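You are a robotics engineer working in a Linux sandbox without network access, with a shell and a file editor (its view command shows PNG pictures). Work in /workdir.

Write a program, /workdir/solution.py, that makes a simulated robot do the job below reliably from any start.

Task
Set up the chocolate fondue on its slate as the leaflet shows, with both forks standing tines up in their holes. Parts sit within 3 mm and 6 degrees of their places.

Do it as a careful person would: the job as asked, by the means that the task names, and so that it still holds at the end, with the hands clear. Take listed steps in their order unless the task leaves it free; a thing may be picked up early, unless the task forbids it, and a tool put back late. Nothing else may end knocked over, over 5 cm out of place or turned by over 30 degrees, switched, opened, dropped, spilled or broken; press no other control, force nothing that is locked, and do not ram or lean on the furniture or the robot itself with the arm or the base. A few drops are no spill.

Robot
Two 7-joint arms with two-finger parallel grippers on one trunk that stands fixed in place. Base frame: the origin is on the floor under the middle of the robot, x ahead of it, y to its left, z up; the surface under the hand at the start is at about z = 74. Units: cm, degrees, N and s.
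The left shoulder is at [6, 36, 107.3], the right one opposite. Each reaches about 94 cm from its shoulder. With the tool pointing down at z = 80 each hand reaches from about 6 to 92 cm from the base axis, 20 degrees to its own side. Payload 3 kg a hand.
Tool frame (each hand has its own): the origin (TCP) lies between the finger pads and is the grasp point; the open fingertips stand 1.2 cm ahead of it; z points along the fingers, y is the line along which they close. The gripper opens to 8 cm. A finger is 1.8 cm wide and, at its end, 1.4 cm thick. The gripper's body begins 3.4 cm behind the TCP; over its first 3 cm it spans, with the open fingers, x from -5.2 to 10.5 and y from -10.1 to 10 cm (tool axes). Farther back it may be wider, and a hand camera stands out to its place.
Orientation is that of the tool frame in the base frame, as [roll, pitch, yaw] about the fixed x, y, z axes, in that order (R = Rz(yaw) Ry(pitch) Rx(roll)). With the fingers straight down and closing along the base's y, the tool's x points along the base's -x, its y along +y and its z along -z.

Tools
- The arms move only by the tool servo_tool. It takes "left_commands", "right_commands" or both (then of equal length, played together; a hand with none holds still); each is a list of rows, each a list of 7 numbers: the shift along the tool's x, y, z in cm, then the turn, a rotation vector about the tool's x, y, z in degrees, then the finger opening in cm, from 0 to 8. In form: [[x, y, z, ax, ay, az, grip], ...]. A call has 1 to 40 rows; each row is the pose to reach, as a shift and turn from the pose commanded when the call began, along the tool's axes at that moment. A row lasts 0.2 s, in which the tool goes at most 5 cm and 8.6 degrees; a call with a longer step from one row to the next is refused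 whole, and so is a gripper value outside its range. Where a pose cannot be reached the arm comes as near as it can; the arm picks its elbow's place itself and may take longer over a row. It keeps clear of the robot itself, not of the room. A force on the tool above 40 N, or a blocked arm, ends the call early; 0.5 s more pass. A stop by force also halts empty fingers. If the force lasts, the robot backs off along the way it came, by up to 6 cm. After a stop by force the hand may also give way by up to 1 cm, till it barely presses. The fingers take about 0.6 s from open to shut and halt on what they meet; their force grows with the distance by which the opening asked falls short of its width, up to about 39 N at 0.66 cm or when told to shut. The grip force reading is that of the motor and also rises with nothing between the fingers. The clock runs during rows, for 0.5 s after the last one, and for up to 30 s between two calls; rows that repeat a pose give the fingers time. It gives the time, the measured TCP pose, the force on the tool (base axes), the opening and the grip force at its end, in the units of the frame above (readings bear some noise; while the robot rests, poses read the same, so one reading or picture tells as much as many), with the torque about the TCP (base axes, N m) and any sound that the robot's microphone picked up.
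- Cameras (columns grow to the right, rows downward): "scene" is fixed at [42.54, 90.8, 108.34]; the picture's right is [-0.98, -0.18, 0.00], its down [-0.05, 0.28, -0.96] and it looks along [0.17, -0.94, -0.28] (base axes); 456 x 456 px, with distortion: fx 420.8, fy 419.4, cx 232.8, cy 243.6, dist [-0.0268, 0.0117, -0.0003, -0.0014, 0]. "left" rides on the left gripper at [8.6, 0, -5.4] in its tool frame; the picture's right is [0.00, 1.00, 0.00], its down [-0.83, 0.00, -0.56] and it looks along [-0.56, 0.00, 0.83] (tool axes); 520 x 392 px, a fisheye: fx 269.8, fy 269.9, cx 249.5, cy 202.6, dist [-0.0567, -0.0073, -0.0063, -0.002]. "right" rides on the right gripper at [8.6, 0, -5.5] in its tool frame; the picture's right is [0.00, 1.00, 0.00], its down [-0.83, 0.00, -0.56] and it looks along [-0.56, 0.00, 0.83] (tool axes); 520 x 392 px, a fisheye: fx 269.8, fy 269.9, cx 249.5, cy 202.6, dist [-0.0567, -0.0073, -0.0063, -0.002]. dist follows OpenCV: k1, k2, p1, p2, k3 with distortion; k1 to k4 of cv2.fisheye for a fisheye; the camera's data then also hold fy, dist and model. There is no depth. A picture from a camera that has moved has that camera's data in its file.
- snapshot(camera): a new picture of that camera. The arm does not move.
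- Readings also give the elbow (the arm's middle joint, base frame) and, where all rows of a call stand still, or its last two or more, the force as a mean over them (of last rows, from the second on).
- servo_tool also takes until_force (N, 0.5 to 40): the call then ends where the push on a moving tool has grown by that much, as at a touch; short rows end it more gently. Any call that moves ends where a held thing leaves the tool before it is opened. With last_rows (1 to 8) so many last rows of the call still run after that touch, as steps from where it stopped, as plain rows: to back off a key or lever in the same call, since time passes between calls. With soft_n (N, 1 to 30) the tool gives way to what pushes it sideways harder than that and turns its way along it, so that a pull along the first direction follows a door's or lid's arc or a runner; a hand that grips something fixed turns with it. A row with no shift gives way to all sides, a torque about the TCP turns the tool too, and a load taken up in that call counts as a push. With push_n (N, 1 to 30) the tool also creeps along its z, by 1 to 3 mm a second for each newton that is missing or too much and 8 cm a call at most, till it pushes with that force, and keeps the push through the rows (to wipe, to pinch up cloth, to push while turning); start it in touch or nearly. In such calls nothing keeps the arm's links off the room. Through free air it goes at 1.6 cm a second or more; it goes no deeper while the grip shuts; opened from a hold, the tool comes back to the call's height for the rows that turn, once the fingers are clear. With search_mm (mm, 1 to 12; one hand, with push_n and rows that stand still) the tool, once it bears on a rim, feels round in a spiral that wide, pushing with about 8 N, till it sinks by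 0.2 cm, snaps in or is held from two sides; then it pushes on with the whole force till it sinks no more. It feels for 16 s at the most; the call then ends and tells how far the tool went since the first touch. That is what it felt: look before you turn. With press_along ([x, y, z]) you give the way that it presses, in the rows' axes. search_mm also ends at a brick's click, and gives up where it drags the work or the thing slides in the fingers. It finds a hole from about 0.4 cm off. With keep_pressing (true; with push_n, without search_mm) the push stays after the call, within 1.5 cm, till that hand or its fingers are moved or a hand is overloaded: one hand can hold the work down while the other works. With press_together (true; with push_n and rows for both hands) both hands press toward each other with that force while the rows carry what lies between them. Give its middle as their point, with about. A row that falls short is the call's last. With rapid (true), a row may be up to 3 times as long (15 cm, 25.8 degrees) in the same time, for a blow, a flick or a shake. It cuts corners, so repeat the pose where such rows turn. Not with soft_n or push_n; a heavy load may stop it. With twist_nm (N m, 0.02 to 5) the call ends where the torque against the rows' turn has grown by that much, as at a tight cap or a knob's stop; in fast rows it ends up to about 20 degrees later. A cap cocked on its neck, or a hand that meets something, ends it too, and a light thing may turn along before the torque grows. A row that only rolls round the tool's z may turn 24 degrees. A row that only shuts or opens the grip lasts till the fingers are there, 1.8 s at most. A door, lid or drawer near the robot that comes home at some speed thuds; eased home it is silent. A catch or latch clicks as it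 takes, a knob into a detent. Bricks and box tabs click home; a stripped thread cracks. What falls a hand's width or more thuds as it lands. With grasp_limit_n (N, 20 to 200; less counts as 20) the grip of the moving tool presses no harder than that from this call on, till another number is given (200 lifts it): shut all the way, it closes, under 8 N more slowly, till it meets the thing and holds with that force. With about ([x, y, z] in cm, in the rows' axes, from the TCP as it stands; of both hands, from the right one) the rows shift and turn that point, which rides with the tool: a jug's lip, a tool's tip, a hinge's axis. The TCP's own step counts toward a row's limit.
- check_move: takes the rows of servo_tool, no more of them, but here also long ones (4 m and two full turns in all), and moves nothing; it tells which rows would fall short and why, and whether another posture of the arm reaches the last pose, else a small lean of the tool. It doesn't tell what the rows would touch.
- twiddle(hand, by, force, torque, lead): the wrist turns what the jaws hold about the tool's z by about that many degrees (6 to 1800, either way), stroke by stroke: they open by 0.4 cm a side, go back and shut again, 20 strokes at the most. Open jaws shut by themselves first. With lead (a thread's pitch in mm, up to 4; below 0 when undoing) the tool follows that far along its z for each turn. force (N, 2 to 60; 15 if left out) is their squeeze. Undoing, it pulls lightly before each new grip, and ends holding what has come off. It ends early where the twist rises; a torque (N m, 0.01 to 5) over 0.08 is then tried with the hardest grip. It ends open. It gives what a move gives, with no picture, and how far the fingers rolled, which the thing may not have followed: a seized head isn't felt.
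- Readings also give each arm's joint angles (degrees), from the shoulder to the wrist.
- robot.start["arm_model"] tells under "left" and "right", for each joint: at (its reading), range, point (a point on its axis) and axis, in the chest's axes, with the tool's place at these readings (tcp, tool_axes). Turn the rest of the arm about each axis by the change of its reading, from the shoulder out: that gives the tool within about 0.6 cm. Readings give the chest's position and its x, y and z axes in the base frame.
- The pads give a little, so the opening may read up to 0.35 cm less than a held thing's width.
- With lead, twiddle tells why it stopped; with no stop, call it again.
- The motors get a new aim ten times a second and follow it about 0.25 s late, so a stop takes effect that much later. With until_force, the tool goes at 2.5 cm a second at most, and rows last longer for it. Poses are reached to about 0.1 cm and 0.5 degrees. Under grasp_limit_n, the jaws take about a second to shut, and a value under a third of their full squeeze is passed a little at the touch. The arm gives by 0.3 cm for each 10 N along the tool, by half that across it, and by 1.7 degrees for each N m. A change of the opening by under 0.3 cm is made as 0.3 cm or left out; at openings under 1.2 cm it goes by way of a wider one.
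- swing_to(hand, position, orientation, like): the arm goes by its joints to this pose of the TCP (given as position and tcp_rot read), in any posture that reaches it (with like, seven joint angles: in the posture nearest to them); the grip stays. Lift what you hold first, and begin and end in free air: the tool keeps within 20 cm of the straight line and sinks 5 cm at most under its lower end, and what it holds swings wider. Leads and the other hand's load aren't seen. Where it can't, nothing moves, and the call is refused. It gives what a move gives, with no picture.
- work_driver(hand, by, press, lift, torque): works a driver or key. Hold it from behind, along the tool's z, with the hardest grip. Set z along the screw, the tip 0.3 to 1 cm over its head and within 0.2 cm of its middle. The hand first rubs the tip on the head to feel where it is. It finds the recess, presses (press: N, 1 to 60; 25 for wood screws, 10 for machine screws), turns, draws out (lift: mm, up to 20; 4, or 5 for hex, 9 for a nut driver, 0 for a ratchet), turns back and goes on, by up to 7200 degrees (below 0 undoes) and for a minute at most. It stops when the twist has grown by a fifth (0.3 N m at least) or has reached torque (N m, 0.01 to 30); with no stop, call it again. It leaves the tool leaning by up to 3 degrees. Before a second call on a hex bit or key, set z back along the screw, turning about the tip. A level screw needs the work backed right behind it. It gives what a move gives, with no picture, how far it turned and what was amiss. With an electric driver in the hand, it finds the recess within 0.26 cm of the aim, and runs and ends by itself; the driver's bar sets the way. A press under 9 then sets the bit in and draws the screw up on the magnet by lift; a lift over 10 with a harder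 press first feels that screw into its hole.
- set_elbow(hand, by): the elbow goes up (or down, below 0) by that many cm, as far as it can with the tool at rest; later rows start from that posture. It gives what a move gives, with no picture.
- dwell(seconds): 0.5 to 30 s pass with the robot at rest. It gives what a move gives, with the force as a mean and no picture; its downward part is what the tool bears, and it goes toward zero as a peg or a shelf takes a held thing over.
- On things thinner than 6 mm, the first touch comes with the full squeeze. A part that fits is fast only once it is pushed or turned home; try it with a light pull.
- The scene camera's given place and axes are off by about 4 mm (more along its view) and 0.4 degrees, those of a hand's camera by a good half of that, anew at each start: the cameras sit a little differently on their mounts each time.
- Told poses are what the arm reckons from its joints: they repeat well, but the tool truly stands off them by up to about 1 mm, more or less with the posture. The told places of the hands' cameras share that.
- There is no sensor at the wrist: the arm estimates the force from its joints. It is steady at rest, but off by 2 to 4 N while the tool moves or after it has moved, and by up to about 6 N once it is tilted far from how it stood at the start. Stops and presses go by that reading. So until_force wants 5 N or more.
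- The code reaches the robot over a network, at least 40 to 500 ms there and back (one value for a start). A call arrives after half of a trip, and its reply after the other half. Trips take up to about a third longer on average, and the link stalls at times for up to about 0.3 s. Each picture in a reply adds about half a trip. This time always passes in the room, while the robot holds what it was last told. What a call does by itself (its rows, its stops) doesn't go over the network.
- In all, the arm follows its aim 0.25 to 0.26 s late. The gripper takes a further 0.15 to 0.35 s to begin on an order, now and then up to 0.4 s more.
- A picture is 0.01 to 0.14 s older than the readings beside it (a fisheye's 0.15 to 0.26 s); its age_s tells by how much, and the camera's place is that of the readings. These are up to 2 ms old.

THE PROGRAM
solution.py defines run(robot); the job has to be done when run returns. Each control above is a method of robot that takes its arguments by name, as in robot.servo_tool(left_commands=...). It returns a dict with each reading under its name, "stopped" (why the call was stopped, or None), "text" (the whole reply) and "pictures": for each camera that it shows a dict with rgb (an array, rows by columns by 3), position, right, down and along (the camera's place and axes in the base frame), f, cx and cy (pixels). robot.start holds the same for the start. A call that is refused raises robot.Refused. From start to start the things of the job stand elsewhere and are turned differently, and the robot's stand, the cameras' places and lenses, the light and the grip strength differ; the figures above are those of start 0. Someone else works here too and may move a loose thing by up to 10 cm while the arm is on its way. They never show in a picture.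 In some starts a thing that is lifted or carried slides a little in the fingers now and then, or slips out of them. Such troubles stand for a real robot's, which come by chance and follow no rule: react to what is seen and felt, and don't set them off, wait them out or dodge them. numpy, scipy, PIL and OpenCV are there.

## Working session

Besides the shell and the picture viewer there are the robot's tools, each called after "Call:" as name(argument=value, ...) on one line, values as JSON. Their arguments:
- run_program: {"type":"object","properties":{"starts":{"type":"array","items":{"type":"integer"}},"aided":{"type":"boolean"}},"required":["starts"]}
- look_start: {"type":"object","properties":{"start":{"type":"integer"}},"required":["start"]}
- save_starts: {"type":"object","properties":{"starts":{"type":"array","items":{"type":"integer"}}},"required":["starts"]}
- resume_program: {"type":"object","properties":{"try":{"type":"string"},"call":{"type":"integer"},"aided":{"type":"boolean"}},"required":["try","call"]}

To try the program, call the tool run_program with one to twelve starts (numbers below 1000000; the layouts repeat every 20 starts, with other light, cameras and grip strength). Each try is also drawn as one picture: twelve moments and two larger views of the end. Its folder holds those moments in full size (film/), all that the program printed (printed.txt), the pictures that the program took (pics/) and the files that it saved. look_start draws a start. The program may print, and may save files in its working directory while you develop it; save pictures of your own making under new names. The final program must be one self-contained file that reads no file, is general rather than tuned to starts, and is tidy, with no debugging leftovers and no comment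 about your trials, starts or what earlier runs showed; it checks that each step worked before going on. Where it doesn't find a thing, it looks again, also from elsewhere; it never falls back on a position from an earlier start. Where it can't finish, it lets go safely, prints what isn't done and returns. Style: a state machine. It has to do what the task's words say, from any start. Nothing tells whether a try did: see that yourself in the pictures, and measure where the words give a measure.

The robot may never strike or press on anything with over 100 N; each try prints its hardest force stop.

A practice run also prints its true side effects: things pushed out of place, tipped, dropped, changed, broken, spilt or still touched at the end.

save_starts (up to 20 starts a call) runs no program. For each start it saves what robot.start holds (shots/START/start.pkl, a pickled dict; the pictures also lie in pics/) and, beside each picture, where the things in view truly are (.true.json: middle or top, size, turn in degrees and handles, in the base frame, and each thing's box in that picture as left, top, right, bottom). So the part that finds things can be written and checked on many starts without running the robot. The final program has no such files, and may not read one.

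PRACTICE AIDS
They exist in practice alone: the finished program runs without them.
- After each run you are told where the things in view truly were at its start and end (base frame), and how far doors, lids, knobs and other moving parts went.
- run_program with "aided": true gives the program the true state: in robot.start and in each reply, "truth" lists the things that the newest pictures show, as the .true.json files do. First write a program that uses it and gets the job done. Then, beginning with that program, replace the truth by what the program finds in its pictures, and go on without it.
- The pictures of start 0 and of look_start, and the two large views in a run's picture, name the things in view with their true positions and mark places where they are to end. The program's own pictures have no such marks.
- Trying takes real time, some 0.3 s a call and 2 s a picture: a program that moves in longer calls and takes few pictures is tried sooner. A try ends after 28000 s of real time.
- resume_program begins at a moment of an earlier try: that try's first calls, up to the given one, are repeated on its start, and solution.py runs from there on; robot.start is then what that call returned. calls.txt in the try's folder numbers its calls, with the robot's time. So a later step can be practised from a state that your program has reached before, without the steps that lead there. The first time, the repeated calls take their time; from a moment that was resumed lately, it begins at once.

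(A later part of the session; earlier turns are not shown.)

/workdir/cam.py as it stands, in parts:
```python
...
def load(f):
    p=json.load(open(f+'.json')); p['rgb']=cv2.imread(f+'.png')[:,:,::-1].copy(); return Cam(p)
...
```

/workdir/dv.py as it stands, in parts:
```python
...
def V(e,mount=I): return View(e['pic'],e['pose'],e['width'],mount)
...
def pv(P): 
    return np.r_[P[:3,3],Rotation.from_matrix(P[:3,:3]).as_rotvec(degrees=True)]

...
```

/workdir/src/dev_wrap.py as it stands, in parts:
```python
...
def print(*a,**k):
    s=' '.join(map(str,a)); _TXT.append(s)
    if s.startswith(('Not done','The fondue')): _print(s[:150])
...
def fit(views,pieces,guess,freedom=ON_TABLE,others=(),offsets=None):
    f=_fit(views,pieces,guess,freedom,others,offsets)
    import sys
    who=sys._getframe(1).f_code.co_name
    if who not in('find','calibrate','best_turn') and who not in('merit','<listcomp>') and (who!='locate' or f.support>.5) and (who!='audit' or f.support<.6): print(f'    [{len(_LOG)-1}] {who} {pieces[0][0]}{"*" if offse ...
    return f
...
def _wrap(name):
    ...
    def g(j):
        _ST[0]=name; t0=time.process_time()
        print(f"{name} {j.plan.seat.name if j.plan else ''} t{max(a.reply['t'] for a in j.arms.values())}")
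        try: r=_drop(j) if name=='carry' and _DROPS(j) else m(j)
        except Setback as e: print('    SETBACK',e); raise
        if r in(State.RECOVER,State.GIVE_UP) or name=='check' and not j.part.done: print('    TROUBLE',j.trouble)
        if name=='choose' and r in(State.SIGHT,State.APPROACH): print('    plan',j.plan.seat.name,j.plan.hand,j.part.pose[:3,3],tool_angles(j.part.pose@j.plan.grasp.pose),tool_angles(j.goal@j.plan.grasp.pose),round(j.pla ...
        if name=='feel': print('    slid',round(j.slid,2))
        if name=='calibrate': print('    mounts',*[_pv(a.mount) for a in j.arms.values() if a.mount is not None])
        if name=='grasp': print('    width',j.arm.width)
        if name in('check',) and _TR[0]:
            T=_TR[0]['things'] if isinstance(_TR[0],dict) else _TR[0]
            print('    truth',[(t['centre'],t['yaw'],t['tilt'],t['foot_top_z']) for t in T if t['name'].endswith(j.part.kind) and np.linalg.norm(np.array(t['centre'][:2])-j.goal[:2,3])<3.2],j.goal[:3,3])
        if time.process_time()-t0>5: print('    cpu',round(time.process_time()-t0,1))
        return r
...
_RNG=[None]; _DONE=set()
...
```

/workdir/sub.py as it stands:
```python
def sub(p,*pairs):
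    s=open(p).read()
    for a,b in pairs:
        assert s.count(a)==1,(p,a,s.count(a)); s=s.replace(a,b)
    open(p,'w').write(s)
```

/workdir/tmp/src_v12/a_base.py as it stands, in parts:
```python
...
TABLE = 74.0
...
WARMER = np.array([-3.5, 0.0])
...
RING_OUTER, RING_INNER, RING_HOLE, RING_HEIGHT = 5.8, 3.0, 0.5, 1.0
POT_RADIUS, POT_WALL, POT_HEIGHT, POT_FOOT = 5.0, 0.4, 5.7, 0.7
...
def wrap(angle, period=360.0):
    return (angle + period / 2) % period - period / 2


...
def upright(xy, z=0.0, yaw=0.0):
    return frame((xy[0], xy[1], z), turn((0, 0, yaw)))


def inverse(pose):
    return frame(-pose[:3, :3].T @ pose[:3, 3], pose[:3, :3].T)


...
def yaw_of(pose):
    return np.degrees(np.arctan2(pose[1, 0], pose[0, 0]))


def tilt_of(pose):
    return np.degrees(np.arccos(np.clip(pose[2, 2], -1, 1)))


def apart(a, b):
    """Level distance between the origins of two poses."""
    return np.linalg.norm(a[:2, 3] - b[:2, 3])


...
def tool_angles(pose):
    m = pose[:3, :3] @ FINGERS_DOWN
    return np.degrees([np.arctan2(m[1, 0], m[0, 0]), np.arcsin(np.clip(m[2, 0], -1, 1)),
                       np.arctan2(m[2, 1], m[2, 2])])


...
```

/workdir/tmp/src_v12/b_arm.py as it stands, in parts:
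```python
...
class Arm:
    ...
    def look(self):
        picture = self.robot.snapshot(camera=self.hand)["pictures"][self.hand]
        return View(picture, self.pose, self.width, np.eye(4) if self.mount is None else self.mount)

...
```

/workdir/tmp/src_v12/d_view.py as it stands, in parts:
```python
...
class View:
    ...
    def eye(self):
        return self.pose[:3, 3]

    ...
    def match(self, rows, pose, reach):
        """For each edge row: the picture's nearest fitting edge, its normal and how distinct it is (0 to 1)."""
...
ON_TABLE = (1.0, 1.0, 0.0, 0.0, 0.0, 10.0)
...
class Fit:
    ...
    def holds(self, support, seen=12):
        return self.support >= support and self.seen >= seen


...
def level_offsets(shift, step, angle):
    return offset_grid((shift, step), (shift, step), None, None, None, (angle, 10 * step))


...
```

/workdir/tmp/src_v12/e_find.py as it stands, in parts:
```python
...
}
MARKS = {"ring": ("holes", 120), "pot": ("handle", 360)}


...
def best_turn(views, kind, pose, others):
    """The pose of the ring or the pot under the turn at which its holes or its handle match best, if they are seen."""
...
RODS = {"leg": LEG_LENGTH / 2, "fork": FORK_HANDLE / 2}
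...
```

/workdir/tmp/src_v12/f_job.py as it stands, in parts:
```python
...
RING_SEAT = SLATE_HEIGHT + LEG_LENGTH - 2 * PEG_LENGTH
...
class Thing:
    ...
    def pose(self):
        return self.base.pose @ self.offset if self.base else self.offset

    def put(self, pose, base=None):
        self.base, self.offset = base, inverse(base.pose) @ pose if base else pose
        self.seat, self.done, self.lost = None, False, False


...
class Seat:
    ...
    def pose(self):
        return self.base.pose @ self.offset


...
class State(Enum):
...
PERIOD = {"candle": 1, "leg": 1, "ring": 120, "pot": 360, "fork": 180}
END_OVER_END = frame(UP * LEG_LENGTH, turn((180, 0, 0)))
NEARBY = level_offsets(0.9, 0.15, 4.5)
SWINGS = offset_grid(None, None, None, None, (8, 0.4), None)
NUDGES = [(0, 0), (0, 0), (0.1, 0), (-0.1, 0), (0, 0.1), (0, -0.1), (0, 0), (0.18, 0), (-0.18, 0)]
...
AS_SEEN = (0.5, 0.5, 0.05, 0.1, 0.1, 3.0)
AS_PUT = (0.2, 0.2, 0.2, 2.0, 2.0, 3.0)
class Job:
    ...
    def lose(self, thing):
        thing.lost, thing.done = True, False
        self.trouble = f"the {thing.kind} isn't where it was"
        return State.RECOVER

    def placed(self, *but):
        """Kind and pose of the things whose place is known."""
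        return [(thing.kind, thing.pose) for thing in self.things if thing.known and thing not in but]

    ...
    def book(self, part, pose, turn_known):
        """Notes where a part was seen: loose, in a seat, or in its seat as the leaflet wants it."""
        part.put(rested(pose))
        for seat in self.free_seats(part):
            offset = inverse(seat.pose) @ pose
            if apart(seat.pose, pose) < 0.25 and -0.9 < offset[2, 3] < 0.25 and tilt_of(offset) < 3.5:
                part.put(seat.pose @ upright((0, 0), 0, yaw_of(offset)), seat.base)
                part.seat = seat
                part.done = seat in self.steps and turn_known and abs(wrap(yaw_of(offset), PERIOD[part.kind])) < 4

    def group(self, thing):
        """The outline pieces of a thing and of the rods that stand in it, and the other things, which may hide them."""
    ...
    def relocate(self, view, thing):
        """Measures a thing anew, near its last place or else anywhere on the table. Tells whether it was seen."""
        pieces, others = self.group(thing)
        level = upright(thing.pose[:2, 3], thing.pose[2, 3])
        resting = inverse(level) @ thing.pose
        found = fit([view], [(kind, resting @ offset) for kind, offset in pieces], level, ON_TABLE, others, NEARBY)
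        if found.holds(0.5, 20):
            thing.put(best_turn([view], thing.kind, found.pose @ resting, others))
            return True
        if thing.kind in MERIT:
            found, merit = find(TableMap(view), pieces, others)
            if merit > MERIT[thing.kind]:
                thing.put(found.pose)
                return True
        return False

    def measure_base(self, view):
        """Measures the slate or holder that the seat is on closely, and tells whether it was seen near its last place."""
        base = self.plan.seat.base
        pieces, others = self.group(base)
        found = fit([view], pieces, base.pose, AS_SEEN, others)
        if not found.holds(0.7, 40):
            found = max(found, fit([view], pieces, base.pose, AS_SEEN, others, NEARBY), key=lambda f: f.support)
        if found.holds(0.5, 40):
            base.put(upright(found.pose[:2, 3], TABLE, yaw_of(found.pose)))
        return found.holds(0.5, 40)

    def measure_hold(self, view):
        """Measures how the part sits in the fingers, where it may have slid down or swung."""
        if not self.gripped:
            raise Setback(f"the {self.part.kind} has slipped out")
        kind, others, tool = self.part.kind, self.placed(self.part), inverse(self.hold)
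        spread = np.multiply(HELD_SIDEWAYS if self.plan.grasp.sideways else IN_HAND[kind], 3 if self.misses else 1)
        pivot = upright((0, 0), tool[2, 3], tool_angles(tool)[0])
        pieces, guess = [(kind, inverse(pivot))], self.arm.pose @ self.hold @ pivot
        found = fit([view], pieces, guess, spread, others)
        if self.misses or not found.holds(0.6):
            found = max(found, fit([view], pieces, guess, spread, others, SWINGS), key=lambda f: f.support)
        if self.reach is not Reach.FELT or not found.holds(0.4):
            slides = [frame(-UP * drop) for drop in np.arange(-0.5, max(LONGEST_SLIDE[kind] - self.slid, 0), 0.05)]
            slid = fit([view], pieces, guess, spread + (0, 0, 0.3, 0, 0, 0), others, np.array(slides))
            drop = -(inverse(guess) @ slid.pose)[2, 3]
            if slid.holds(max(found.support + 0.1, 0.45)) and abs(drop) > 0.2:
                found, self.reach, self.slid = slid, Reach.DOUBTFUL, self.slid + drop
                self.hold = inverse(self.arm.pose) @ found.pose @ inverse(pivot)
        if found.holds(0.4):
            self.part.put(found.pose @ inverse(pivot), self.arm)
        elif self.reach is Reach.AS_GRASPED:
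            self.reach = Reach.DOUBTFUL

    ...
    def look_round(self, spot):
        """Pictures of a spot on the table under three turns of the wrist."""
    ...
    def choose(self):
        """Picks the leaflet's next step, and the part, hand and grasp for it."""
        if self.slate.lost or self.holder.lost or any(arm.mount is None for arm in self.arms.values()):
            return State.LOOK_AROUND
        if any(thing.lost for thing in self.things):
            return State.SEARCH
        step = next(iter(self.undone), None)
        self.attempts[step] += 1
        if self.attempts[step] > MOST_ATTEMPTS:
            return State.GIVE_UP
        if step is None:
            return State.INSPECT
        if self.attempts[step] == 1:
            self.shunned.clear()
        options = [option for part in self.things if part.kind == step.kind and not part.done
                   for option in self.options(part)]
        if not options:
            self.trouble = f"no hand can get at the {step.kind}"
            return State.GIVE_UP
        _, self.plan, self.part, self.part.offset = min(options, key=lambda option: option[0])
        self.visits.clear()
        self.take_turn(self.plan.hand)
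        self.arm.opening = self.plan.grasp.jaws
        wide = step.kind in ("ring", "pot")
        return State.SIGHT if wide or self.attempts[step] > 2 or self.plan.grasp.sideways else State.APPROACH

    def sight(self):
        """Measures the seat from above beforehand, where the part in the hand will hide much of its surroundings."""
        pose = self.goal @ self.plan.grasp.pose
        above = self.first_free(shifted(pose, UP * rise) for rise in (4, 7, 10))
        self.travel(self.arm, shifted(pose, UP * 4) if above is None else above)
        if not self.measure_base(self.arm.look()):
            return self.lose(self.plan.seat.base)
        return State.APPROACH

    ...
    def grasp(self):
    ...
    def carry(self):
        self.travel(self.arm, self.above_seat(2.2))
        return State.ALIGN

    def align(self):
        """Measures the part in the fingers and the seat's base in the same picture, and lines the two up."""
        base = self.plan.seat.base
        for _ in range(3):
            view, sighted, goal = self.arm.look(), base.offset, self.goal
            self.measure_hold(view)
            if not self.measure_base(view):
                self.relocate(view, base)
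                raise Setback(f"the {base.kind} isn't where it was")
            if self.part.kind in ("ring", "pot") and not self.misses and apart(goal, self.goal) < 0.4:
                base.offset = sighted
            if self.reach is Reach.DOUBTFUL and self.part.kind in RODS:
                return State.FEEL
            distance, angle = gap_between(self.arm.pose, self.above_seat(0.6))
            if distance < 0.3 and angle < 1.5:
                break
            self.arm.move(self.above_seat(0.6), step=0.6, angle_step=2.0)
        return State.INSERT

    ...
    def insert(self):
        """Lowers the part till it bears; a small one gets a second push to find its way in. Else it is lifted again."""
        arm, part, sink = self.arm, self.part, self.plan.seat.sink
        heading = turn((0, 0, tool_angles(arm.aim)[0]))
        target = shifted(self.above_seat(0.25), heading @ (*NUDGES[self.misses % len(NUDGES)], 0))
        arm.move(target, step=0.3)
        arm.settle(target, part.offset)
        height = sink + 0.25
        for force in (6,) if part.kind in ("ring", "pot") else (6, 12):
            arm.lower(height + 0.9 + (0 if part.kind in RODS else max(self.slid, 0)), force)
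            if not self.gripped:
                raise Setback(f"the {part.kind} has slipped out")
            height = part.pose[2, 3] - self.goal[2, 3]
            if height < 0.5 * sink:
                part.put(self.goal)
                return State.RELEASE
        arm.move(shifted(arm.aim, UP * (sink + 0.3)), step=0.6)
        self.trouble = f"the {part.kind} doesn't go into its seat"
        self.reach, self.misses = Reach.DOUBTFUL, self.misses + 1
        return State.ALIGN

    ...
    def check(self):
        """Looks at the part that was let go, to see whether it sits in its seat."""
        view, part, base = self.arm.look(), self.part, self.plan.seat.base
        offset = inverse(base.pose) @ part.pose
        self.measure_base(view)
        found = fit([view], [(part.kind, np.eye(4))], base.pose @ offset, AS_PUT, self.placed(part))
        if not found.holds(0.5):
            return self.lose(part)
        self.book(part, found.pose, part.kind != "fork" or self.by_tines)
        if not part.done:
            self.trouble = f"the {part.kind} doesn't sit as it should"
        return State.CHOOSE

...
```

```bash
cd /workdir && for d in runs/015_* runs/014_* runs/008_*; do echo -n "$d: "; awk '/^(sight|align|check) (pot|ring)/{on=1; printf "| %s %s ", substr($1,1,2), substr($2,1,1); next} /^[a-z]/{on=0} on&&/measure_base/{printf "%s ", $4}' $d/dev.txt; echo; done | cut -c1-260
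```

```text
runs/015_start131: | si r s0.65/315 s0.65/315 | al r s0.67/149 s0.67/149 s0.72/122 | ch r s0.78/70 | si p s0.84/157 | al p s0.82/144 s0.80/139 | ch p s0.85/137 
runs/015_start132: | si r s0.80/326 | al r s0.87/153 s0.87/142 | ch r s0.83/160 | si p s0.84/139 | al p s0.82/102 s0.89/101 | ch p s0.90/106 
runs/015_start133: | si r s0.76/314 | si r s0.74/316 | al r s0.86/139 s0.75/132 | ch r s0.81/166 | si p s0.85/172 | al p s0.77/135 s0.80/137 | ch p s0.75/135 
runs/015_start134: | si r s0.78/319 | al r s0.86/189 s0.85/158 | ch r s0.91/139 | si p s0.85/170 | al p s0.89/123 s0.89/127 | ch p s0.89/124 
runs/015_start135: | si r s0.75/271 | al r s0.74/151 s0.75/125 | ch r s0.82/131 | si p s0.70/135 s0.70/135 | al p s0.60/91 s0.60/91 s0.55/86 s0.55/86 | ch p s0.56/84 s0.56/84 
runs/015_start136: | si r s0.69/313 s0.69/313 | al r s0.74/136 s0.61/105 s0.61/105 | ch r s0.60/132 s0.60/132 | si p s0.62/101 s0.62/101 | al p s0.32/64 s0.40/66 | al p s0.40/66 s0.32/73 | al p s0.40/66 s0.39/65 | al p s0.37/66 s0.33/71 | al p s0.42/67 s0.38/7
runs/015_start137: | si r s0.81/335 | si r s0.75/333 | al r s0.74/152 s0.78/118 | ch r s0.77/125 | si p s0.77/156 | al p s0.76/133 s0.75/127 | ch p s0.78/127 
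runs/015_start138: | si r s0.58/350 s0.59/350 | al r s0.60/151 s0.60/151 s0.60/128 s0.60/128 | ch r s0.79/71 | si p s0.78/163 | al p s0.80/121 s0.79/108 s0.77/113 | ch p s0.80/122 
runs/015_start139: | si r s0.75/315 | al r s0.64/151 s0.64/151 s0.63/104 s0.63/104 | ch r s0.70/96 | si p s0.69/143 s0.69/143 | al p s0.66/75 s0.66/75 s0.60/68 s0.60/68 | ch p s0.56/67 s0.56/67 
runs/015_start140: | si r s0.75/331 | al r s0.83/123 s0.78/106 | ch r s0.84/133 | si p s0.90/163 | al p s0.76/144 s0.79/139 | ch p s0.79/136 
runs/015_start141: | si r s0.85/302 | al r s0.85/153 s0.80/140 | ch r s0.85/148 | si p s0.83/137 | si p s0.86/137 | al p s0.89/100 s0.89/102 | ch p s0.92/103 
runs/015_start142: | si r s0.80/309 | al r s0.77/135 s0.70/103 s0.70/103 | ch r s0.77/138 | si p s0.86/163 | al p s0.89/140 s0.92/133 | ch p s0.92/131 
runs/014_start0: 
runs/014_start10: | si r s0.71/280 | si r s0.75/345 | al r s0.75/193 s0.79/164 | ch r s0.83/170 | si p s0.75/164 | al p s0.69/115 s0.69/115 s0.71/109 | ch p s0.70/104 s0.70/104 
runs/014_start11: | si r s0.71/314 | al r s0.76/135 s0.78/118 | ch r s0.57/71 s0.57/71 | si p s0.82/171 | al p s0.79/141 s0.80/139 | ch p s0.86/135 
runs/014_start12: | si r s0.82/330 | si r s0.78/351 | al r s0.82/175 s0.80/154 | al r s0.78/157 s0.78/154 | ch r s0.83/161 | si p s0.86/140 | si p s0.88/132 | al p s0.94/90 s0.93/91 | ch p s0.94/94 
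runs/014_start13: | si r s0.75/311 | al r s0.72/134 s0.72/132 | ch r s0.80/160 | si p s0.86/163 | al p s0.81/148 s0.75/138 | ch p s0.81/133 
runs/014_start4: | si r s0.79/314 | al r s0.84/113 s0.80/85 | al r s0.80/85 s0.78/81 | ch r s0.81/93 | si p s0.90/148 | si p s0.87/163 | al p s0.80/136 s0.84/136 | ch p s0.89/130 
runs/014_start8: 
runs/014_start9: 
runs/008_start101: | si r | al r | ch r | si p | al p | ch p 
runs/008_start103: | si r | al r | ch r | si p | si p | al p | ch p 
runs/008_start104: | si r | al r | ch r | si p | al p | ch p 
runs/008_start105: | si r | si r | si r | al r | ch r | si p | al p | ch p 
runs/008_start106: | si r | al r | ch r | si p | al p | ch p 
runs/008_start107: | si r | al r | ch r | si p | al p | ch p 
runs/008_start108: | si r | si r | si r | al r | ch r | si p | al p | ch p 
runs/008_start109: | si r | al r | ch r | si p | al p | ch p 
```

```bash
cd /workdir && grep -h "lower False" runs/01[0-5]_*/dev.txt | wc -l; grep -h "lower True" runs/01[0-5]_*/dev.txt | wc -l; grep -B3 "lower False" runs/01[0-5]_*/dev.txt | grep -E "insert|feel|put_back|give_up|lower False" | cut -c1-170 | head -30
cat > t31.py <<'E'
exec(open('dv.py').read()); exec(open('src/f_job.py').read())
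import sys,glob
R=[]
for d in sorted(sum([glob.glob(f'runs/{a}*') for a in sys.argv[1:]],[])):
    try: L=pickle.load(open(d+'/log.pkl','rb'))
    except: continue
    E=[e for e in L if e['tag']=='inspect'][-3:]
    if not E: continue
    vs=[V(e,e['mount']) for e in E]; e=E[-1]
    T=e['truth']['things'] if isinstance(e['truth'],dict) else e['truth']
    g=lambda n:[t for t in T if t['name'].endswith(n)]
    s=g('slate')[0]; S=upright(s['centre'],0,s['yaw']); p=g('pot')[0]
    c=carry(upright(p['centre'],0,p['yaw']),(0,2.6,0)); err=carry(inverse(S),c)[:2]-WARMER
    W=[(k,P) for k,P,b in e['world'] if P is not None]
    slate=W[0][1]; pot=W[2][1]
    rods=[(k,inverse(slate)@P) for k,P,b in e['world'] if k in RODS and b=='slate']
    fs=fit(vs,[('slate',I)]+rods,slate,AS_SEEN,[w for w in W[1:5]])
    sl=upright(fs.pose[:2,3],TABLE,yaw_of(fs.pose))
    seat=sl@upright(WARMER,RING_SEAT+RING_HEIGHT-POT_FOOT)
    oth=[w for i,w in enumerate(W) if i!=2]
    f=fit(vs,[('pot',I)],seat,AS_PUT,oth); f2=fit(vs,[('pot',I)],seat,(.2,.2,.2,0,0,3),oth)
    a=pv(inverse(seat)@f.pose); b=pv(inverse(seat)@f2.pose)
    print(d[5:],len(vs),'true',err,wrap(p['yaw']-s['yaw']),f'{fs.support:.2f} {f.support:.2f}',a,b[[0,1,2,5]]); R.append(np.r_[a[:2]-err,b[:2]-err])
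print(np.mean(R,0),np.std(R,0))
E
python t31.py 015 014 008
```

```text
11
368
runs/012_start1/dev.txt-feel fork 2 t901.4
runs/012_start1/dev.txt:    lower False [-0.99 -0.45  2.69] -> [-0.93 -0.48  0.94] [0.8, -0.5, 4.9]
runs/012_start1/dev.txt-feel fork 2 t1007.3
runs/012_start1/dev.txt:    lower False [0.25 1.01 2.04] -> [0.35 1.   0.01] [1.4, -0.9, 5.7]
runs/012_start1/dev.txt-feel fork 2 t1019.9
runs/012_start1/dev.txt:    lower False [-0.78  0.64  3.65] -> [-0.67  0.58  0.01] [1.9, -1.0, 3.9]
runs/012_start1/dev.txt-feel fork 2 t1034.2
runs/012_start1/dev.txt:    lower False [-0.77  0.57  3.66] -> [-0.71  0.51  0.03] [1.6, -0.4, 4.6]
runs/012_start1/dev.txt-feel fork 2 t1048.4
runs/012_start1/dev.txt:    lower False [-0.81  0.42  3.59] -> [-0.72  0.53 -0.  ] [1.2, -0.3, 4.9]
runs/012_start6/dev.txt-feel fork 1 t881.0
runs/012_start6/dev.txt:    lower False [-0.09  0.93  2.98] -> [-0.12  0.94  0.19] [1.7, 0.0, 5.6]
runs/012_start6/dev.txt-feel fork 1 t894.5
runs/012_start6/dev.txt:    lower False [-0.08  0.97  4.08] -> [-0.02  0.99  0.7 ] [1.8, -0.2, 5.4]
runs/012_start6/dev.txt-feel fork 1 t907.6
runs/012_start6/dev.txt:    lower False [-0.1   1.07  3.57] -> [-0.11  1.03  0.71] [1.0, 0.3, 5.0]
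runs/012_start6/dev.txt-feel fork 1 t920.2
runs/012_start6/dev.txt:    lower False [0.94 0.67 3.61] -> [0.98 0.63 0.7 ] [1.9, 1.6, 4.1]
runs/012_start6/dev.txt-feel fork 1 t933.4
runs/012_start6/dev.txt:    lower False [1.01 0.54 3.63] -> [1.03 0.51 0.76] [1.4, 1.1, 3.7]
runs/012_start6/dev.txt-feel fork 1 t946.9
runs/012_start6/dev.txt:    lower False [0.98 0.51 3.62] -> [1.05 0.53 0.76] [1.6, 1.7, 4.8]
014_start10 3 true [ 0.05 -0.06] 0.0 0.81 0.86 [ 0.03 -0.11 -0.04 -0.12  0.43 -0.53] [ 0.06 -0.1  -0.03 -0.57]
014_start12 3 true [ 0.01 -0.01] 0.0 0.88 0.89 [-0.03  0.05  0.   -0.1   0.7  -0.8 ] [ 0.03  0.05  0.02 -0.85]
014_start4 3 true [ 0.19 -0.02] 0.0 0.74 0.93 [ 0.1   0.04 -0.01  0.67  0.57 -0.24] [ 0.13  0.02 -0.01 -0.43]
015_start131 3 true [ 0.04 -0.16] 0.0 0.68 0.81 [-0.05 -0.11  0.    0.07  0.31 -0.95] [-0.04 -0.11 -0.   -0.94]
015_start132 3 true [-0.1   0.07] -2.0 0.86 0.86 [-0.1   0.08 -0.01  0.16  0.6  -2.07] [-0.05  0.06  0.01 -1.94]
015_start133 3 true [-0.06  0.06] 0.0 0.86 0.90 [-0.04  0.11 -0.02  0.43  0.65 -0.27] [ 0.    0.08 -0.02 -0.07]
015_start134 3 true [0.03 0.  ] 0.0 0.88 0.88 [-0.   -0.01 -0.04 -0.47  0.52 -0.29] [ 0.04  0.02 -0.02 -0.46]
015_start135 3 true [0.01 0.1 ] 2.0 0.89 0.86 [-0.05  0.11 -0.08  0.76  0.3   1.49] [-0.02  0.08 -0.06  2.06]
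015_start136 3 true [-0.15 -0.04] 0.0 0.88 0.86 [-0.08 -0.12  0.    0.32  0.62  0.21] [-0.04 -0.13  0.01  0.54]
015_start137 3 true [-0.07 -0.04] -2.0 0.79 0.82 [-0.03 -0.12 -0.06 -1.05 -0.11 -1.38] [-0.04 -0.08 -0.04 -0.95]
015_start138 3 true [ 0.1  -0.15] -2.0 0.74 0.77 [ 0.07 -0.1  -0.05  0.4   0.29 -1.46] [ 0.09 -0.12 -0.05 -1.61]
015_start139 3 true [0.06 0.12] -1.0 0.84 0.87 [ 0.04  0.06 -0.06  0.09  0.98 -0.53] [ 0.09  0.05 -0.04 -0.18]
015_start140 3 true [0.11 0.03] -7.0 0.85 0.76 [-0.01  0.02  0.03 -0.65  0.77  2.4 ] [0.04 0.05 0.02 0.08]
015_start141 3 true [-0.03 -0.03] -1.0 0.86 0.84 [ 0.01  0.02 -0.04 -0.54  0.55 -0.42] [ 0.05  0.06 -0.02 -1.39]
015_start142 3 true [0.04 0.01] 0.0 0.84 0.89 [-0.01  0.06 -0.04  0.31  0.31  0.3 ] [ 0.01  0.05 -0.04  0.49]
[-0.03  0.01  0.01  0.01] [0.05 0.05 0.05 0.05]
```

```bash
cd /workdir && cp -r src tmp/src_v13pre && python - <<'E'
from sub import sub
sub('src/f_job.py',
('''NEARBY = level_offsets(0.9, 0.15, 4.5)
''','''WIDE = ("ring", "pot")
NEARBY, NEARBY_UNTURNED = level_offsets(0.9, 0.15, 4.5), level_offsets(0.9, 0.15, 0)
'''),
('''            offset = inverse(seat.pose) @ pose
            if apart(seat.pose, pose) < 0.25 and -0.9 < offset[2, 3] < 0.25 and tilt_of(offset) < 3.5:
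                part.put(seat.pose @ upright((0, 0), 0, yaw_of(offset)), seat.base)
                part.seat = seat
                part.done = seat in self.steps and turn_known and abs(wrap(yaw_of(offset), PERIOD[part.kind])) < 4
''','''            offset = inverse(seat.pose) @ pose
            centred = apart(seat.pose, pose) < 0.24 and -0.9 < offset[2, 3] < 0.25 and tilt_of(offset) < 3.5
            square = abs(wrap(yaw_of(offset), PERIOD[part.kind])) < 4
            if centred and (square or part.kind in RODS):
                part.put(seat.pose @ upright((0, 0), 0, yaw_of(offset)), seat.base)
                part.seat, part.done = seat, seat in self.steps and square and turn_known
'''),
('''        found = fit([view], [(kind, resting @ offset) for kind, offset in pieces], level, ON_TABLE, others, NEARBY)
''','''        offsets = NEARBY_UNTURNED if thing.kind in ROUND else NEARBY
        found = fit([view], [(kind, resting @ offset) for kind, offset in pieces], level, ON_TABLE, others, offsets)
'''),
('''    def measure_base(self, view):
        """Measures the slate or holder that the seat is on closely, and tells whether it was seen near its last place."""
''','''    def measure_base(self, views):
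        """Fits the slate or holder that the seat is on near its last place, and notes that if the fit is good."""
'''),
('''        found = fit([view], pieces, base.pose, AS_SEEN, others)
''','''        found = fit(views, pieces, base.pose, AS_SEEN, others)
'''),
('''fit([view], pieces, base.pose, AS_SEEN, others, NEARBY)''','''fit(views, pieces, base.pose, AS_SEEN, others, NEARBY)'''),
('''        return found.holds(0.5, 40)
''','''        return found
'''),
('''        pivot = upright((0, 0), tool[2, 3], tool_angles(tool)[0])
''','''        pivot = upright(tool[:2, 3] if kind in WIDE else (0, 0), tool[2, 3], tool_angles(tool)[0])
'''),
('''        wide = step.kind in ("ring", "pot")
        return State.SIGHT if wide or self.attempts[step] > 2 or self.plan.grasp.sideways else State.APPROACH
''','''        if step.kind in WIDE or self.attempts[step] > 2 or self.plan.grasp.sideways:
            return State.SIGHT
        return State.APPROACH
'''),
('''        if not self.measure_base(self.arm.look()):
''','''        if not self.measure_base([self.arm.look()]).holds(0.5, 40):
'''),
('''        base = self.plan.seat.base
        for _ in range(3):
''','''        base, wide = self.plan.seat.base, self.part.kind in WIDE
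        for _ in range(3):
'''),
('''            if not self.measure_base(view):
''','''            if not self.measure_base([view]).holds(0.3 if wide else 0.5, 40):
'''),
('''            if self.part.kind in ("ring", "pot") and not self.misses''','''            if wide and not self.misses'''),
('''(6,) if part.kind in ("ring", "pot") else''','''(6,) if part.kind in WIDE else'''),
('''        """Looks at the part that was let go, to see whether it sits in its seat."""
        view, part, base = self.arm.look(), self.part, self.plan.seat.base
        offset = inverse(base.pose) @ part.pose
        self.measure_base(view)
        found = fit([view], [(part.kind, np.eye(4))], base.pose @ offset, AS_PUT, self.placed(part))
        if not found.holds(0.5):
            return self.lose(part)
        self.book(part, found.pose, part.kind != "fork" or self.by_tines)
''','''        """Sees whether the part that was let go sits in its seat; the pot, which has play there, from several sides."""
        part, base = self.part, self.plan.seat.base
        views = self.look_round(part.pose) if part.kind == "pot" else []
        views = views or [self.arm.look()]
        offset = inverse(base.pose) @ part.pose
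        self.measure_base(views)
        found = fit(views, [(part.kind, np.eye(4))], base.pose @ offset, AS_PUT, self.placed(part))
        if not found.holds(0.5):
            return self.lose(part)
        pose = best_turn(views, part.kind, found.pose, self.placed(part)) if part.kind == "pot" else found.pose
        self.book(part, pose, part.kind != "fork" or self.by_tines)
'''))
sub('src/e_find.py',
('''MARKS = {"ring": ("holes", 120), "pot": ("handle", 360)}
''','''ROUND = ("candle", "ring", "pot")
MARKS = {"ring": ("holes", 120), "pot": ("handle", 360)}
'''))
E
grep -h -E "\] check " runs/01[0-5]_*/dev.txt runs/008*/dev.txt | python -c "
import sys,re,numpy as np,collections
D=collections.defaultdict(list)
for l in sys.stdin:
    m=re.match(r'\s*\[\d+\] check (\w+) s([\d.]+)/(\d+) \[(.*)\]',l)
    if m: v=np.array(m[4].split(),float); D[m[1]].append((np.hypot(*v[:2]),float(m[2]),np.hypot(*v[3:5]),v[2]))
for k,v in D.items(): v=np.array(v); print(k,len(v),'dist',np.sort(v[:,0])[-6:].round(2),'supp',np.sort(v[:,1])[:5],'tilt',np.sort(v[:,2])[-4:].round(1),'z',np.sort(v[:,3])[[0,1,-2,-1]])
"
```

```text
candle 43 dist [0.11 0.11 0.11 0.11 0.12 0.14] supp [0.37 1.   1.   1.   1.  ] tilt [0.7 0.7 0.9 1. ] z [-0.13 -0.12  0.09  0.11]
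leg 122 dist [0.09 0.09 0.1  0.13 0.13 0.19] supp [0.29 0.47 0.52 0.55 0.58] tilt [0.9 1.  1.  1.3] z [-0.05 -0.05  0.07  0.08]
ring 36 dist [0.07 0.07 0.07 0.07 0.09 0.09] supp [0.62 0.7  0.71 0.72 0.73] tilt [0.4 0.4 0.4 0.5] z [-0.07 -0.07  0.01  0.01]
pot 37 dist [0.14 0.16 0.16 0.18 0.2  0.22] supp [0.77 0.78 0.79 0.8  0.81] tilt [0.8 0.8 0.8 0.8] z [-0.04 -0.04  0.06  0.06]
fork 68 dist [0.06 0.06 0.06 0.06 0.06 0.3 ] supp [0.04 0.47 0.53 0.53 0.54] tilt [0.8 0.8 0.8 1.3] z [-0.05 -0.05  0.04  0.05]
```

```bash
cd /workdir && python - <<'E'
from sub import sub
sub('src/dev_wrap.py',
('''        if name=='feel':''','''        if name=='choose' and r is State.SIGHT and j.part.kind=='pot' and j.attempts[j.plan.seat]==1 and _RNG[0].random()<MISTURN: j.plan.spin+=_RNG[0].choice([-9,-6,6,9]); print('    MISTURN',j.plan.spin)
        if name=='feel':'''),
('DROP={}','DROP={}; MISTURN=0.5'))
E
./build.sh dev
```

```text
(no output)
```

Call:
run_program(starts=[160,153,156,144,146,158,151,155], aided=true)

```text
start 160: the program ran to its end; ended at 516 s after 248 calls; force stops 0; side effects: none; picture: runs/016_start160/film.png
truly, at the start (base frame, cm): fondue slate middle [69.2, 9.4, 75.0], turned -32.0 degrees; warmer leg middle [60.9, -7.2, 79.6], turned -75.0 degrees; warmer leg middle [62.3, -12.6, 79.6], turned -75.0 degrees; warmer leg middle [56.3, -11.3, 79.6], turned -75.0 degrees; fondue fork middle [66.3, -5.8, 83.3], turned -75.0 degrees; fondue fork middle [67.7, -11.2, 83.3], turned -75.0 degrees; warmer candle middle [47.4, 6.8, 74.9], turned 64.0 degrees; warmer ring middle [51.9, 32.3, 74.5], turned -15.0 degrees; fondue pot middle [70.8, 29.7, 76.9], turned 97.0 degrees; fork holder middle [61.6, -9.9, 75.3], turned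 -75.0 degrees; grooved post middle [66.0, -37.4, 82.1], turned 90.0 degrees; grooved post middle [71.0, -33.4, 82.1], turned 180.0 degrees; grooved post middle [76.0, -37.4, 82.1], turned 90.0 degrees; post holder middle [73.5, -35.4, 75.2], turned -90.0 degrees; grooved post middle [81.0, -33.4, 82.1], turned 90.0 degrees; lamp roof middle [83.5, -22.2, 77.3], turned -92.0 degrees
truly, at the end (base frame, cm): fondue slate middle [69.2, 9.4, 75.0], turned -32.0 degrees; warmer leg middle [62.4, 13.7, 79.0], turned 177.0 degrees; warmer leg middle [66.1, 6.6, 79.0], turned 177.0 degrees; warmer leg middle [70.3, 13.4, 79.0], turned -122.0 degrees; fondue fork middle [74.4, 2.0, 82.7], turned -32.0 degrees; fondue fork middle [78.1, 7.9, 82.7], turned -32.0 degrees; warmer candle middle [66.3, 11.2, 76.3], turned 62.0 degrees; warmer ring middle [66.3, 11.2, 82.5], turned -32.0 degrees; fondue pot middle [64.9, 9.0, 85.2], turned -34.0 degrees; grooved post middle [66.0, -37.4, 82.1], turned 90.0 degrees; grooved post middle [71.0, -33.4, 82.1], turned 180.0 degrees; chimney cap middle [63.3, -46.8, 75.0], turned -90.0 degrees; grooved post middle [76.0, -37.4, 82.1], turned 90.0 degrees
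The fondue is set up.

start 153: the program ran to its end; ended at 433 s after 230 calls; force stops 0; side effects: none; picture: runs/016_start153/film.png
truly, at the start (base frame, cm): fondue slate middle [60.6, 11.6, 75.0], turned -25.0 degrees; warmer leg middle [65.2, -5.0, 79.6], turned -96.0 degrees; warmer leg middle [64.6, -10.5, 79.6], turned -96.0 degrees; warmer leg middle [59.4, -7.1, 79.6], turned -96.0 degrees; fondue fork middle [70.7, -5.6, 83.3], turned -96.0 degrees; fondue fork middle [70.0, -11.1, 83.3], turned -96.0 degrees; warmer candle middle [43.7, 7.3, 74.9], turned -5.0 degrees; warmer ring middle [51.9, 34.0, 74.5], turned 25.0 degrees; fondue pot middle [72.8, 32.8, 76.9], turned 96.0 degrees; fork holder middle [64.9, -7.8, 75.3], turned -96.0 degrees; grooved post middle [66.0, -32.4, 82.1], turned 90.0 degrees; grooved post middle [71.0, -28.4, 82.1], turned 180.0 degrees; grooved post middle [76.0, -32.4, 82.1], turned 90.0 degrees; post holder middle [73.5, -30.4, 75.2], turned -90.0 degrees; grooved post middle [81.0, -28.4, 82.1], turned 90.0 degrees; lamp roof middle [83.5, -17.2, 77.3], turned -92.0 degrees
truly, at the end (base frame, cm): fondue slate middle [60.6, 11.6, 75.0], turned -25.0 degrees; warmer leg middle [53.2, 15.0, 79.0], turned 155.0 degrees; warmer leg middle [57.8, 8.5, 79.0], turned 80.0 degrees; warmer leg middle [61.2, 15.7, 79.0], turned -25.0 degrees; fondue fork middle [69.5, 11.3, 82.7], turned -25.0 degrees; fondue fork middle [66.6, 5.0, 82.7], turned 155.0 degrees; warmer candle middle [57.3, 13.1, 76.3], turned 15.0 degrees; warmer ring middle [57.4, 13.1, 82.5], turned -25.0 degrees; fondue pot middle [56.2, 10.7, 85.2], turned -27.0 degrees; grooved post middle [66.0, -32.4, 82.1],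 turned 90.0 degrees; chimney cap middle [63.3, -41.8, 75.0], turned -90.0 degrees; grooved post middle [71.0, -28.4, 82.1], turned 180.0 degrees; grooved post middle [76.0, -32.4, 82.1], turned 90.0 degrees
The fondue is set up.

start 156: the program ran to its end; ended at 497 s after 252 calls; force stops 0; side effects: none; picture: runs/016_start156/film.png
truly, at the start (base frame, cm): fondue slate middle [71.2, 0.4, 75.0], turned -89.0 degrees; warmer leg middle [61.1, -17.2, 79.6], turned -74.0 degrees; warmer leg middle [62.6, -22.6, 79.6], turned -74.0 degrees; warmer leg middle [56.5, -21.4, 79.6], turned -74.0 degrees; fondue fork middle [66.4, -15.7, 83.3], turned -74.0 degrees; fondue fork middle [67.9, -21.1, 83.3], turned -74.0 degrees; warmer candle middle [54.7, 7.7, 74.9], turned -127.0 degrees; warmer ring middle [55.0, 24.5, 74.5], turned 21.0 degrees; fondue pot middle [74.0, 25.9, 76.9], turned 19.0 degrees; grooved post middle [71.0, -42.4, 82.1], turned 90.0 degrees; grooved post middle [76.0, -38.4, 82.1], turned 180.0 degrees; fork holder middle [61.8, -19.9, 75.3], turned -74.0 degrees; grooved post middle [81.0, -42.4, 82.1], turned 90.0 degrees; post holder middle [78.5, -40.4, 75.2], turned -90.0 degrees; grooved post middle [86.0, -38.4, 82.1], turned 90.0 degrees; chimney cap middle [68.3, -51.8, 75.0], turned -90.0 degrees
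truly, at the end (base frame, cm): fondue slate middle [71.2, 0.4, 75.0], turned -89.0 degrees; warmer leg middle [71.1, 8.5, 79.0], turned -104.0 degrees; warmer leg middle [67.2, 1.6, 79.0], turned -75.0 degrees; warmer leg middle [75.2, 1.7, 79.0], turned 61.0 degrees; fondue fork middle [74.8, -7.8, 82.7], turned -89.0 degrees; fondue fork middle [67.8, -7.9, 82.7], turned -89.0 degrees; warmer candle middle [71.2, 4.0, 76.3], turned -126.0 degrees; warmer ring middle [71.2, 4.0, 82.5], turned 31.0 degrees; fondue pot middle [68.6, 4.0, 85.2], turned -88.0 degrees; grooved post middle [71.0, -42.4, 82.1], turned 90.0 degrees; fork holder middle [61.8, -19.8, 75.3], turned -74.0 degrees; grooved post middle [76.0, -38.4, 82.1], turned 180.0 degrees
The fondue is set up.

start 144: the program ran to its end; ended at 955 s after 353 calls; force stops 0; side effects: none; picture: runs/016_start144/film.png
truly, at the start (base frame, cm): fondue slate middle [72.2, -1.1, 75.0], turned -7.0 degrees; warmer leg middle [57.3, -16.3, 79.6], turned -88.0 degrees; warmer leg middle [57.5, -21.9, 79.6], turned -88.0 degrees; warmer leg middle [51.9, -19.3, 79.6], turned -88.0 degrees; fondue fork middle [62.8, -16.0, 83.3], turned -88.0 degrees; fondue fork middle [63.0, -21.6, 83.3], turned -88.0 degrees; warmer candle middle [55.6, -2.5, 74.9], turned 71.0 degrees; warmer ring middle [53.7, 26.2, 74.5], turned -52.0 degrees; fondue pot middle [72.3, 18.0, 76.9], turned 171.0 degrees; fork holder middle [57.4, -19.1, 75.3], turned -88.0 degrees; grooved post middle [71.0, -38.4, 82.1], turned 180.0 degrees; grooved post middle [66.0, -42.4, 82.1], turned 90.0 degrees; grooved post middle [76.0, -42.4, 82.1], turned 90.0 degrees; grooved post middle [81.0, -38.4, 82.1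], turned 90.0 degrees; post holder middle [73.5, -40.4, 75.2], turned -90.0 degrees; lamp roof middle [83.5, -27.2, 77.3], turned -92.0 degrees
truly, at the end (base frame, cm): fondue slate middle [72.2, -1.1, 75.0], turned -7.0 degrees; warmer leg middle [71.5, 3.0, 79.0], turned 23.0 degrees; warmer leg middle [70.5, -4.9, 79.0], turned -123.0 degrees; warmer leg middle [64.2, -0.2, 79.0], turned 4.0 degrees; fondue fork middle [80.8, 1.4, 82.7], turned -7.0 degrees; fondue fork middle [80.0, -5.6, 82.7], turned 173.0 degrees; warmer candle middle [68.8, -0.7, 76.3], turned 47.0 degrees; warmer ring middle [68.8, -0.7, 82.5], turned -127.0 degrees; fondue pot middle [68.5, -3.2, 85.2], turned -7.0 degrees; grooved post middle [66.0, -42.4, 82.1], turned 90.0 degrees; fork holder middle [57.4, -19.1, 75.3], turned -87.0 degrees; grooved post middle [71.0, -38.4, 82.1], turned 180.0 degrees; chimney cap middle [63.3, -51.8, 75.0], turned -90.0 degrees; grooved post middle [76.0, -42.4, 82.1], turned 90.0 degrees
The fondue is set up.

start 146: the program ran to its end; ended at 576 s after 244 calls; force stops 0; side effects: none; picture: runs/016_start146/film.png
truly, at the start (base frame, cm): fondue slate middle [65.3, 2.6, 75.0], turned 23.0 degrees; warmer leg middle [66.7, -16.3, 79.6], turned -80.0 degrees; warmer leg middle [67.6, -21.8, 79.6], turned -80.0 degrees; warmer leg middle [61.7, -20.0, 79.6], turned -80.0 degrees; fondue fork middle [72.1, -15.4, 83.3], turned -80.0 degrees; fondue fork middle [73.1, -20.9, 83.3], turned -80.0 degrees; warmer candle middle [48.2, -17.8, 74.9], turned -8.0 degrees; warmer ring middle [55.6, 26.0, 74.5], turned 90.0 degrees; fondue pot middle [72.9, 22.2, 76.9], turned -107.0 degrees; grooved post middle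 [71.0, -38.4, 82.1], turned 180.0 degrees; grooved post middle [66.0, -42.4, 82.1], turned 90.0 degrees; grooved post middle [76.0, -42.4, 82.1], turned 90.0 degrees; grooved post middle [81.0, -38.4, 82.1], turned 90.0 degrees; fork holder middle [67.2, -19.1, 75.3], turned -80.0 degrees; post holder middle [73.5, -40.4, 75.2], turned -90.0 degrees; lamp roof middle [83.5, -27.2, 77.3], turned -92.0 degrees
truly, at the end (base frame, cm): fondue slate middle [65.3, 2.6, 75.0], turned 23.0 degrees; warmer leg middle [57.9, -0.5, 79.0], turned 68.0 degrees; warmer leg middle [65.8, -1.5, 79.0], turned -52.0 degrees; warmer leg middle [62.7, 5.8, 79.0], turned -37.0 degrees; fondue fork middle [71.6, 9.1, 82.7], turned -157.0 degrees; fondue fork middle [74.3, 2.5, 82.7], turned -157.0 degrees; warmer candle middle [62.1, 1.3, 76.3], turned 17.0 degrees; warmer ring middle [62.1, 1.3, 82.5], turned 23.0 degrees; fondue pot middle [63.0, -1.1, 85.2], turned 22.0 degrees; grooved post middle [66.0, -42.4, 82.1], turned 90.0 degrees; grooved post middle [71.0, -38.4, 82.1], turned 180.0 degrees; chimney cap middle [63.3, -51.8, 75.0], turned -90.0 degrees; grooved post middle [76.0, -42.4, 82.1], turned 90.0 degrees
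The fondue is set up.

start 158: the program ran to its end; ended at 448 s after 223 calls; force stops 0; side effects: none; picture: runs/016_start158/film.png
truly, at the start (base frame, cm): fondue slate middle [65.5, -4.6, 75.0], turned 44.0 degrees; warmer leg middle [59.3, -22.5, 79.6], turned -108.0 degrees; warmer leg middle [57.5, -27.8, 79.6], turned -108.0 degrees; warmer leg middle [53.2, -23.4, 79.6], turned -108.0 degrees; fondue fork middle [64.5, -24.2, 83.3], turned -108.0 degrees; fondue fork middle [62.8, -29.5, 83.3], turned -108.0 degrees; warmer candle middle [45.5, -1.7, 74.9], turned 5.0 degrees; warmer ring middle [51.0, 15.6, 74.5], turned 176.0 degrees; fondue pot middle [68.1, 16.7, 76.9], turned -74.0 degrees; grooved post middle [71.0, -48.4, 82.1], turned 180.0 degrees; grooved post middle [66.0, -52.4, 82.1], turned 90.0 degrees; fork holder middle [58.4, -25.2, 75.3], turned -108.0 degrees; grooved post middle [76.0, -52.4, 82.1], turned 90.0 degrees; grooved post middle [81.0, -48.4, 82.1], turned 90.0 degrees; post holder middle [73.5, -50.4, 75.2], turned -90.0 degrees; lamp roof middle [83.5, -37.2, 77.3], turned -92.0 degrees
truly, at the end (base frame, cm): fondue slate middle [65.5, -4.6, 75.0], turned 44.0 degrees; warmer leg middle [59.8, -10.3, 79.0], turned 74.0 degrees; warmer leg middle [67.5, -8.3, 79.0], turned -48.0 degrees; warmer leg middle [61.9, -2.6, 79.0], turned -31.0 degrees; fondue fork middle [69.1, 3.7, 82.7], turned -136.0 degrees; fondue fork middle [73.9, -1.3, 82.7], turned -136.0 degrees; warmer candle middle [63.0, -7.2, 76.3], turned 4.0 degrees; warmer ring middle [63.0, -7.1, 82.5], turned 164.0 degrees; fondue pot middle [64.8, -9.0, 85.2], turned 44.0 degrees; fork holder middle [58.4, -25.1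, 75.3], turned -108.0 degrees; grooved post middle [66.0, -52.4, 82.1], turned 90.0 degrees; grooved post middle [71.0, -48.4, 82.1], turned 180.0 degrees
The fondue is set up.

start 151: the program ran to its end; ended at 438 s after 230 calls; force stops 0; side effects: none; picture: runs/016_start151/film.png
truly, at the start (base frame, cm): fondue slate middle [68.7, -2.4, 75.0], turned 26.0 degrees; warmer leg middle [55.7, -27.6, 79.6], turned -69.0 degrees; warmer leg middle [57.7, -32.8, 79.6], turned -69.0 degrees; warmer leg middle [51.5, -32.2, 79.6], turned -69.0 degrees; fondue fork middle [60.8, -25.6, 83.3], turned -69.0 degrees; fondue fork middle [62.8, -30.8, 83.3], turned -69.0 degrees; warmer candle middle [48.1, -5.5, 74.9], turned 1.0 degrees; warmer ring middle [48.1, 10.0, 74.5], turned -5.0 degrees; fondue pot middle [75.1, 16.7, 76.9], turned 89.0 degrees; fork holder middle [56.7, -30.2, 75.3], turned -69.0 degrees; grooved post middle [66.0, -52.4, 82.1], turned 90.0 degrees; grooved post middle [71.0, -48.4, 82.1], turned 180.0 degrees
truly, at the end (base frame, cm): fondue slate middle [68.7, -2.4, 75.0], turned 26.0 degrees; warmer leg middle [69.4, -6.5, 79.0], turned -2.0 degrees; warmer leg middle [61.5, -5.9, 79.0], turned -34.0 degrees; warmer leg middle [65.9, 0.7, 79.0], turned -34.0 degrees; fondue fork middle [74.7, 4.4, 82.7], turned -155.0 degrees; fondue fork middle [77.7, -1.9, 82.7], turned -154.0 degrees; warmer candle middle [65.6, -3.9, 76.3], turned 27.0 degrees; warmer ring middle [65.6, -3.9, 82.5], turned -94.0 degrees; fondue pot middle [66.8, -6.2, 85.2], turned 26.0 degrees; fork holder middle [56.6, -30.2, 75.3], turned -69.0 degrees; grooved post middle [66.0, -52.4, 82.1], turned 90.0 degrees; grooved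 post middle [71.0, -48.4, 82.1], turned 180.0 degrees
The fondue is set up.

start 155: the program ran to its end; ended at 233 s after 75 calls; force stops 0; side effects: none; picture: runs/016_start155/film.png
truly, at the start (base frame, cm): fondue slate middle [67.5, -2.7, 75.0], turned -90.0 degrees; warmer leg middle [61.0, -19.4, 79.6], turned -78.0 degrees; warmer leg middle [62.2, -24.9, 79.6], turned -78.0 degrees; warmer leg middle [56.2, -23.4, 79.6], turned -78.0 degrees; fondue fork middle [66.4, -18.3, 83.3], turned -78.0 degrees; fondue fork middle [67.6, -23.7, 83.3], turned -78.0 degrees; warmer candle middle [80.1, -13.2, 74.9], turned -64.0 degrees; warmer ring middle [51.8, 6.5, 74.5], turned 86.0 degrees; fondue pot middle [73.9, 19.7, 76.9], turned 43.0 degrees; fork holder middle [61.6, -22.2, 75.3], turned -78.0 degrees; grooved post middle [71.0, -47.4, 82.1], turned 90.0 degrees; grooved post middle [76.0, -43.4, 82.1], turned 180.0 degrees
truly, at the end (base frame, cm): fondue slate middle [67.5, -2.7, 75.0], turned -90.0 degrees; warmer leg middle [61.0, -19.4, 79.6], turned -78.0 degrees; warmer leg middle [62.2, -24.9, 79.6], turned -78.0 degrees; warmer leg middle [56.8, -6.5, 74.7], turned -115.0 degrees; fondue fork middle [66.4, -18.3, 83.3], turned -78.0 degrees; fondue fork middle [67.6, -23.7, 83.3], turned -78.0 degrees; warmer candle middle [67.6, 0.8, 76.3], turned -109.0 degrees; warmer ring middle [51.8, 6.5, 74.5], turned 86.0 degrees; fondue pot middle [73.9, 19.7, 76.9], turned 43.0 degrees; fork holder middle [61.6, -22.2, 75.3], turned -78.0 degrees; grooved post middle [71.0, -47.4, 82.1], turned 90.0 degrees
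Not done: leg 1, leg 2, leg 3, ring, pot, fork 1, fork 2 (not found: leg).
```

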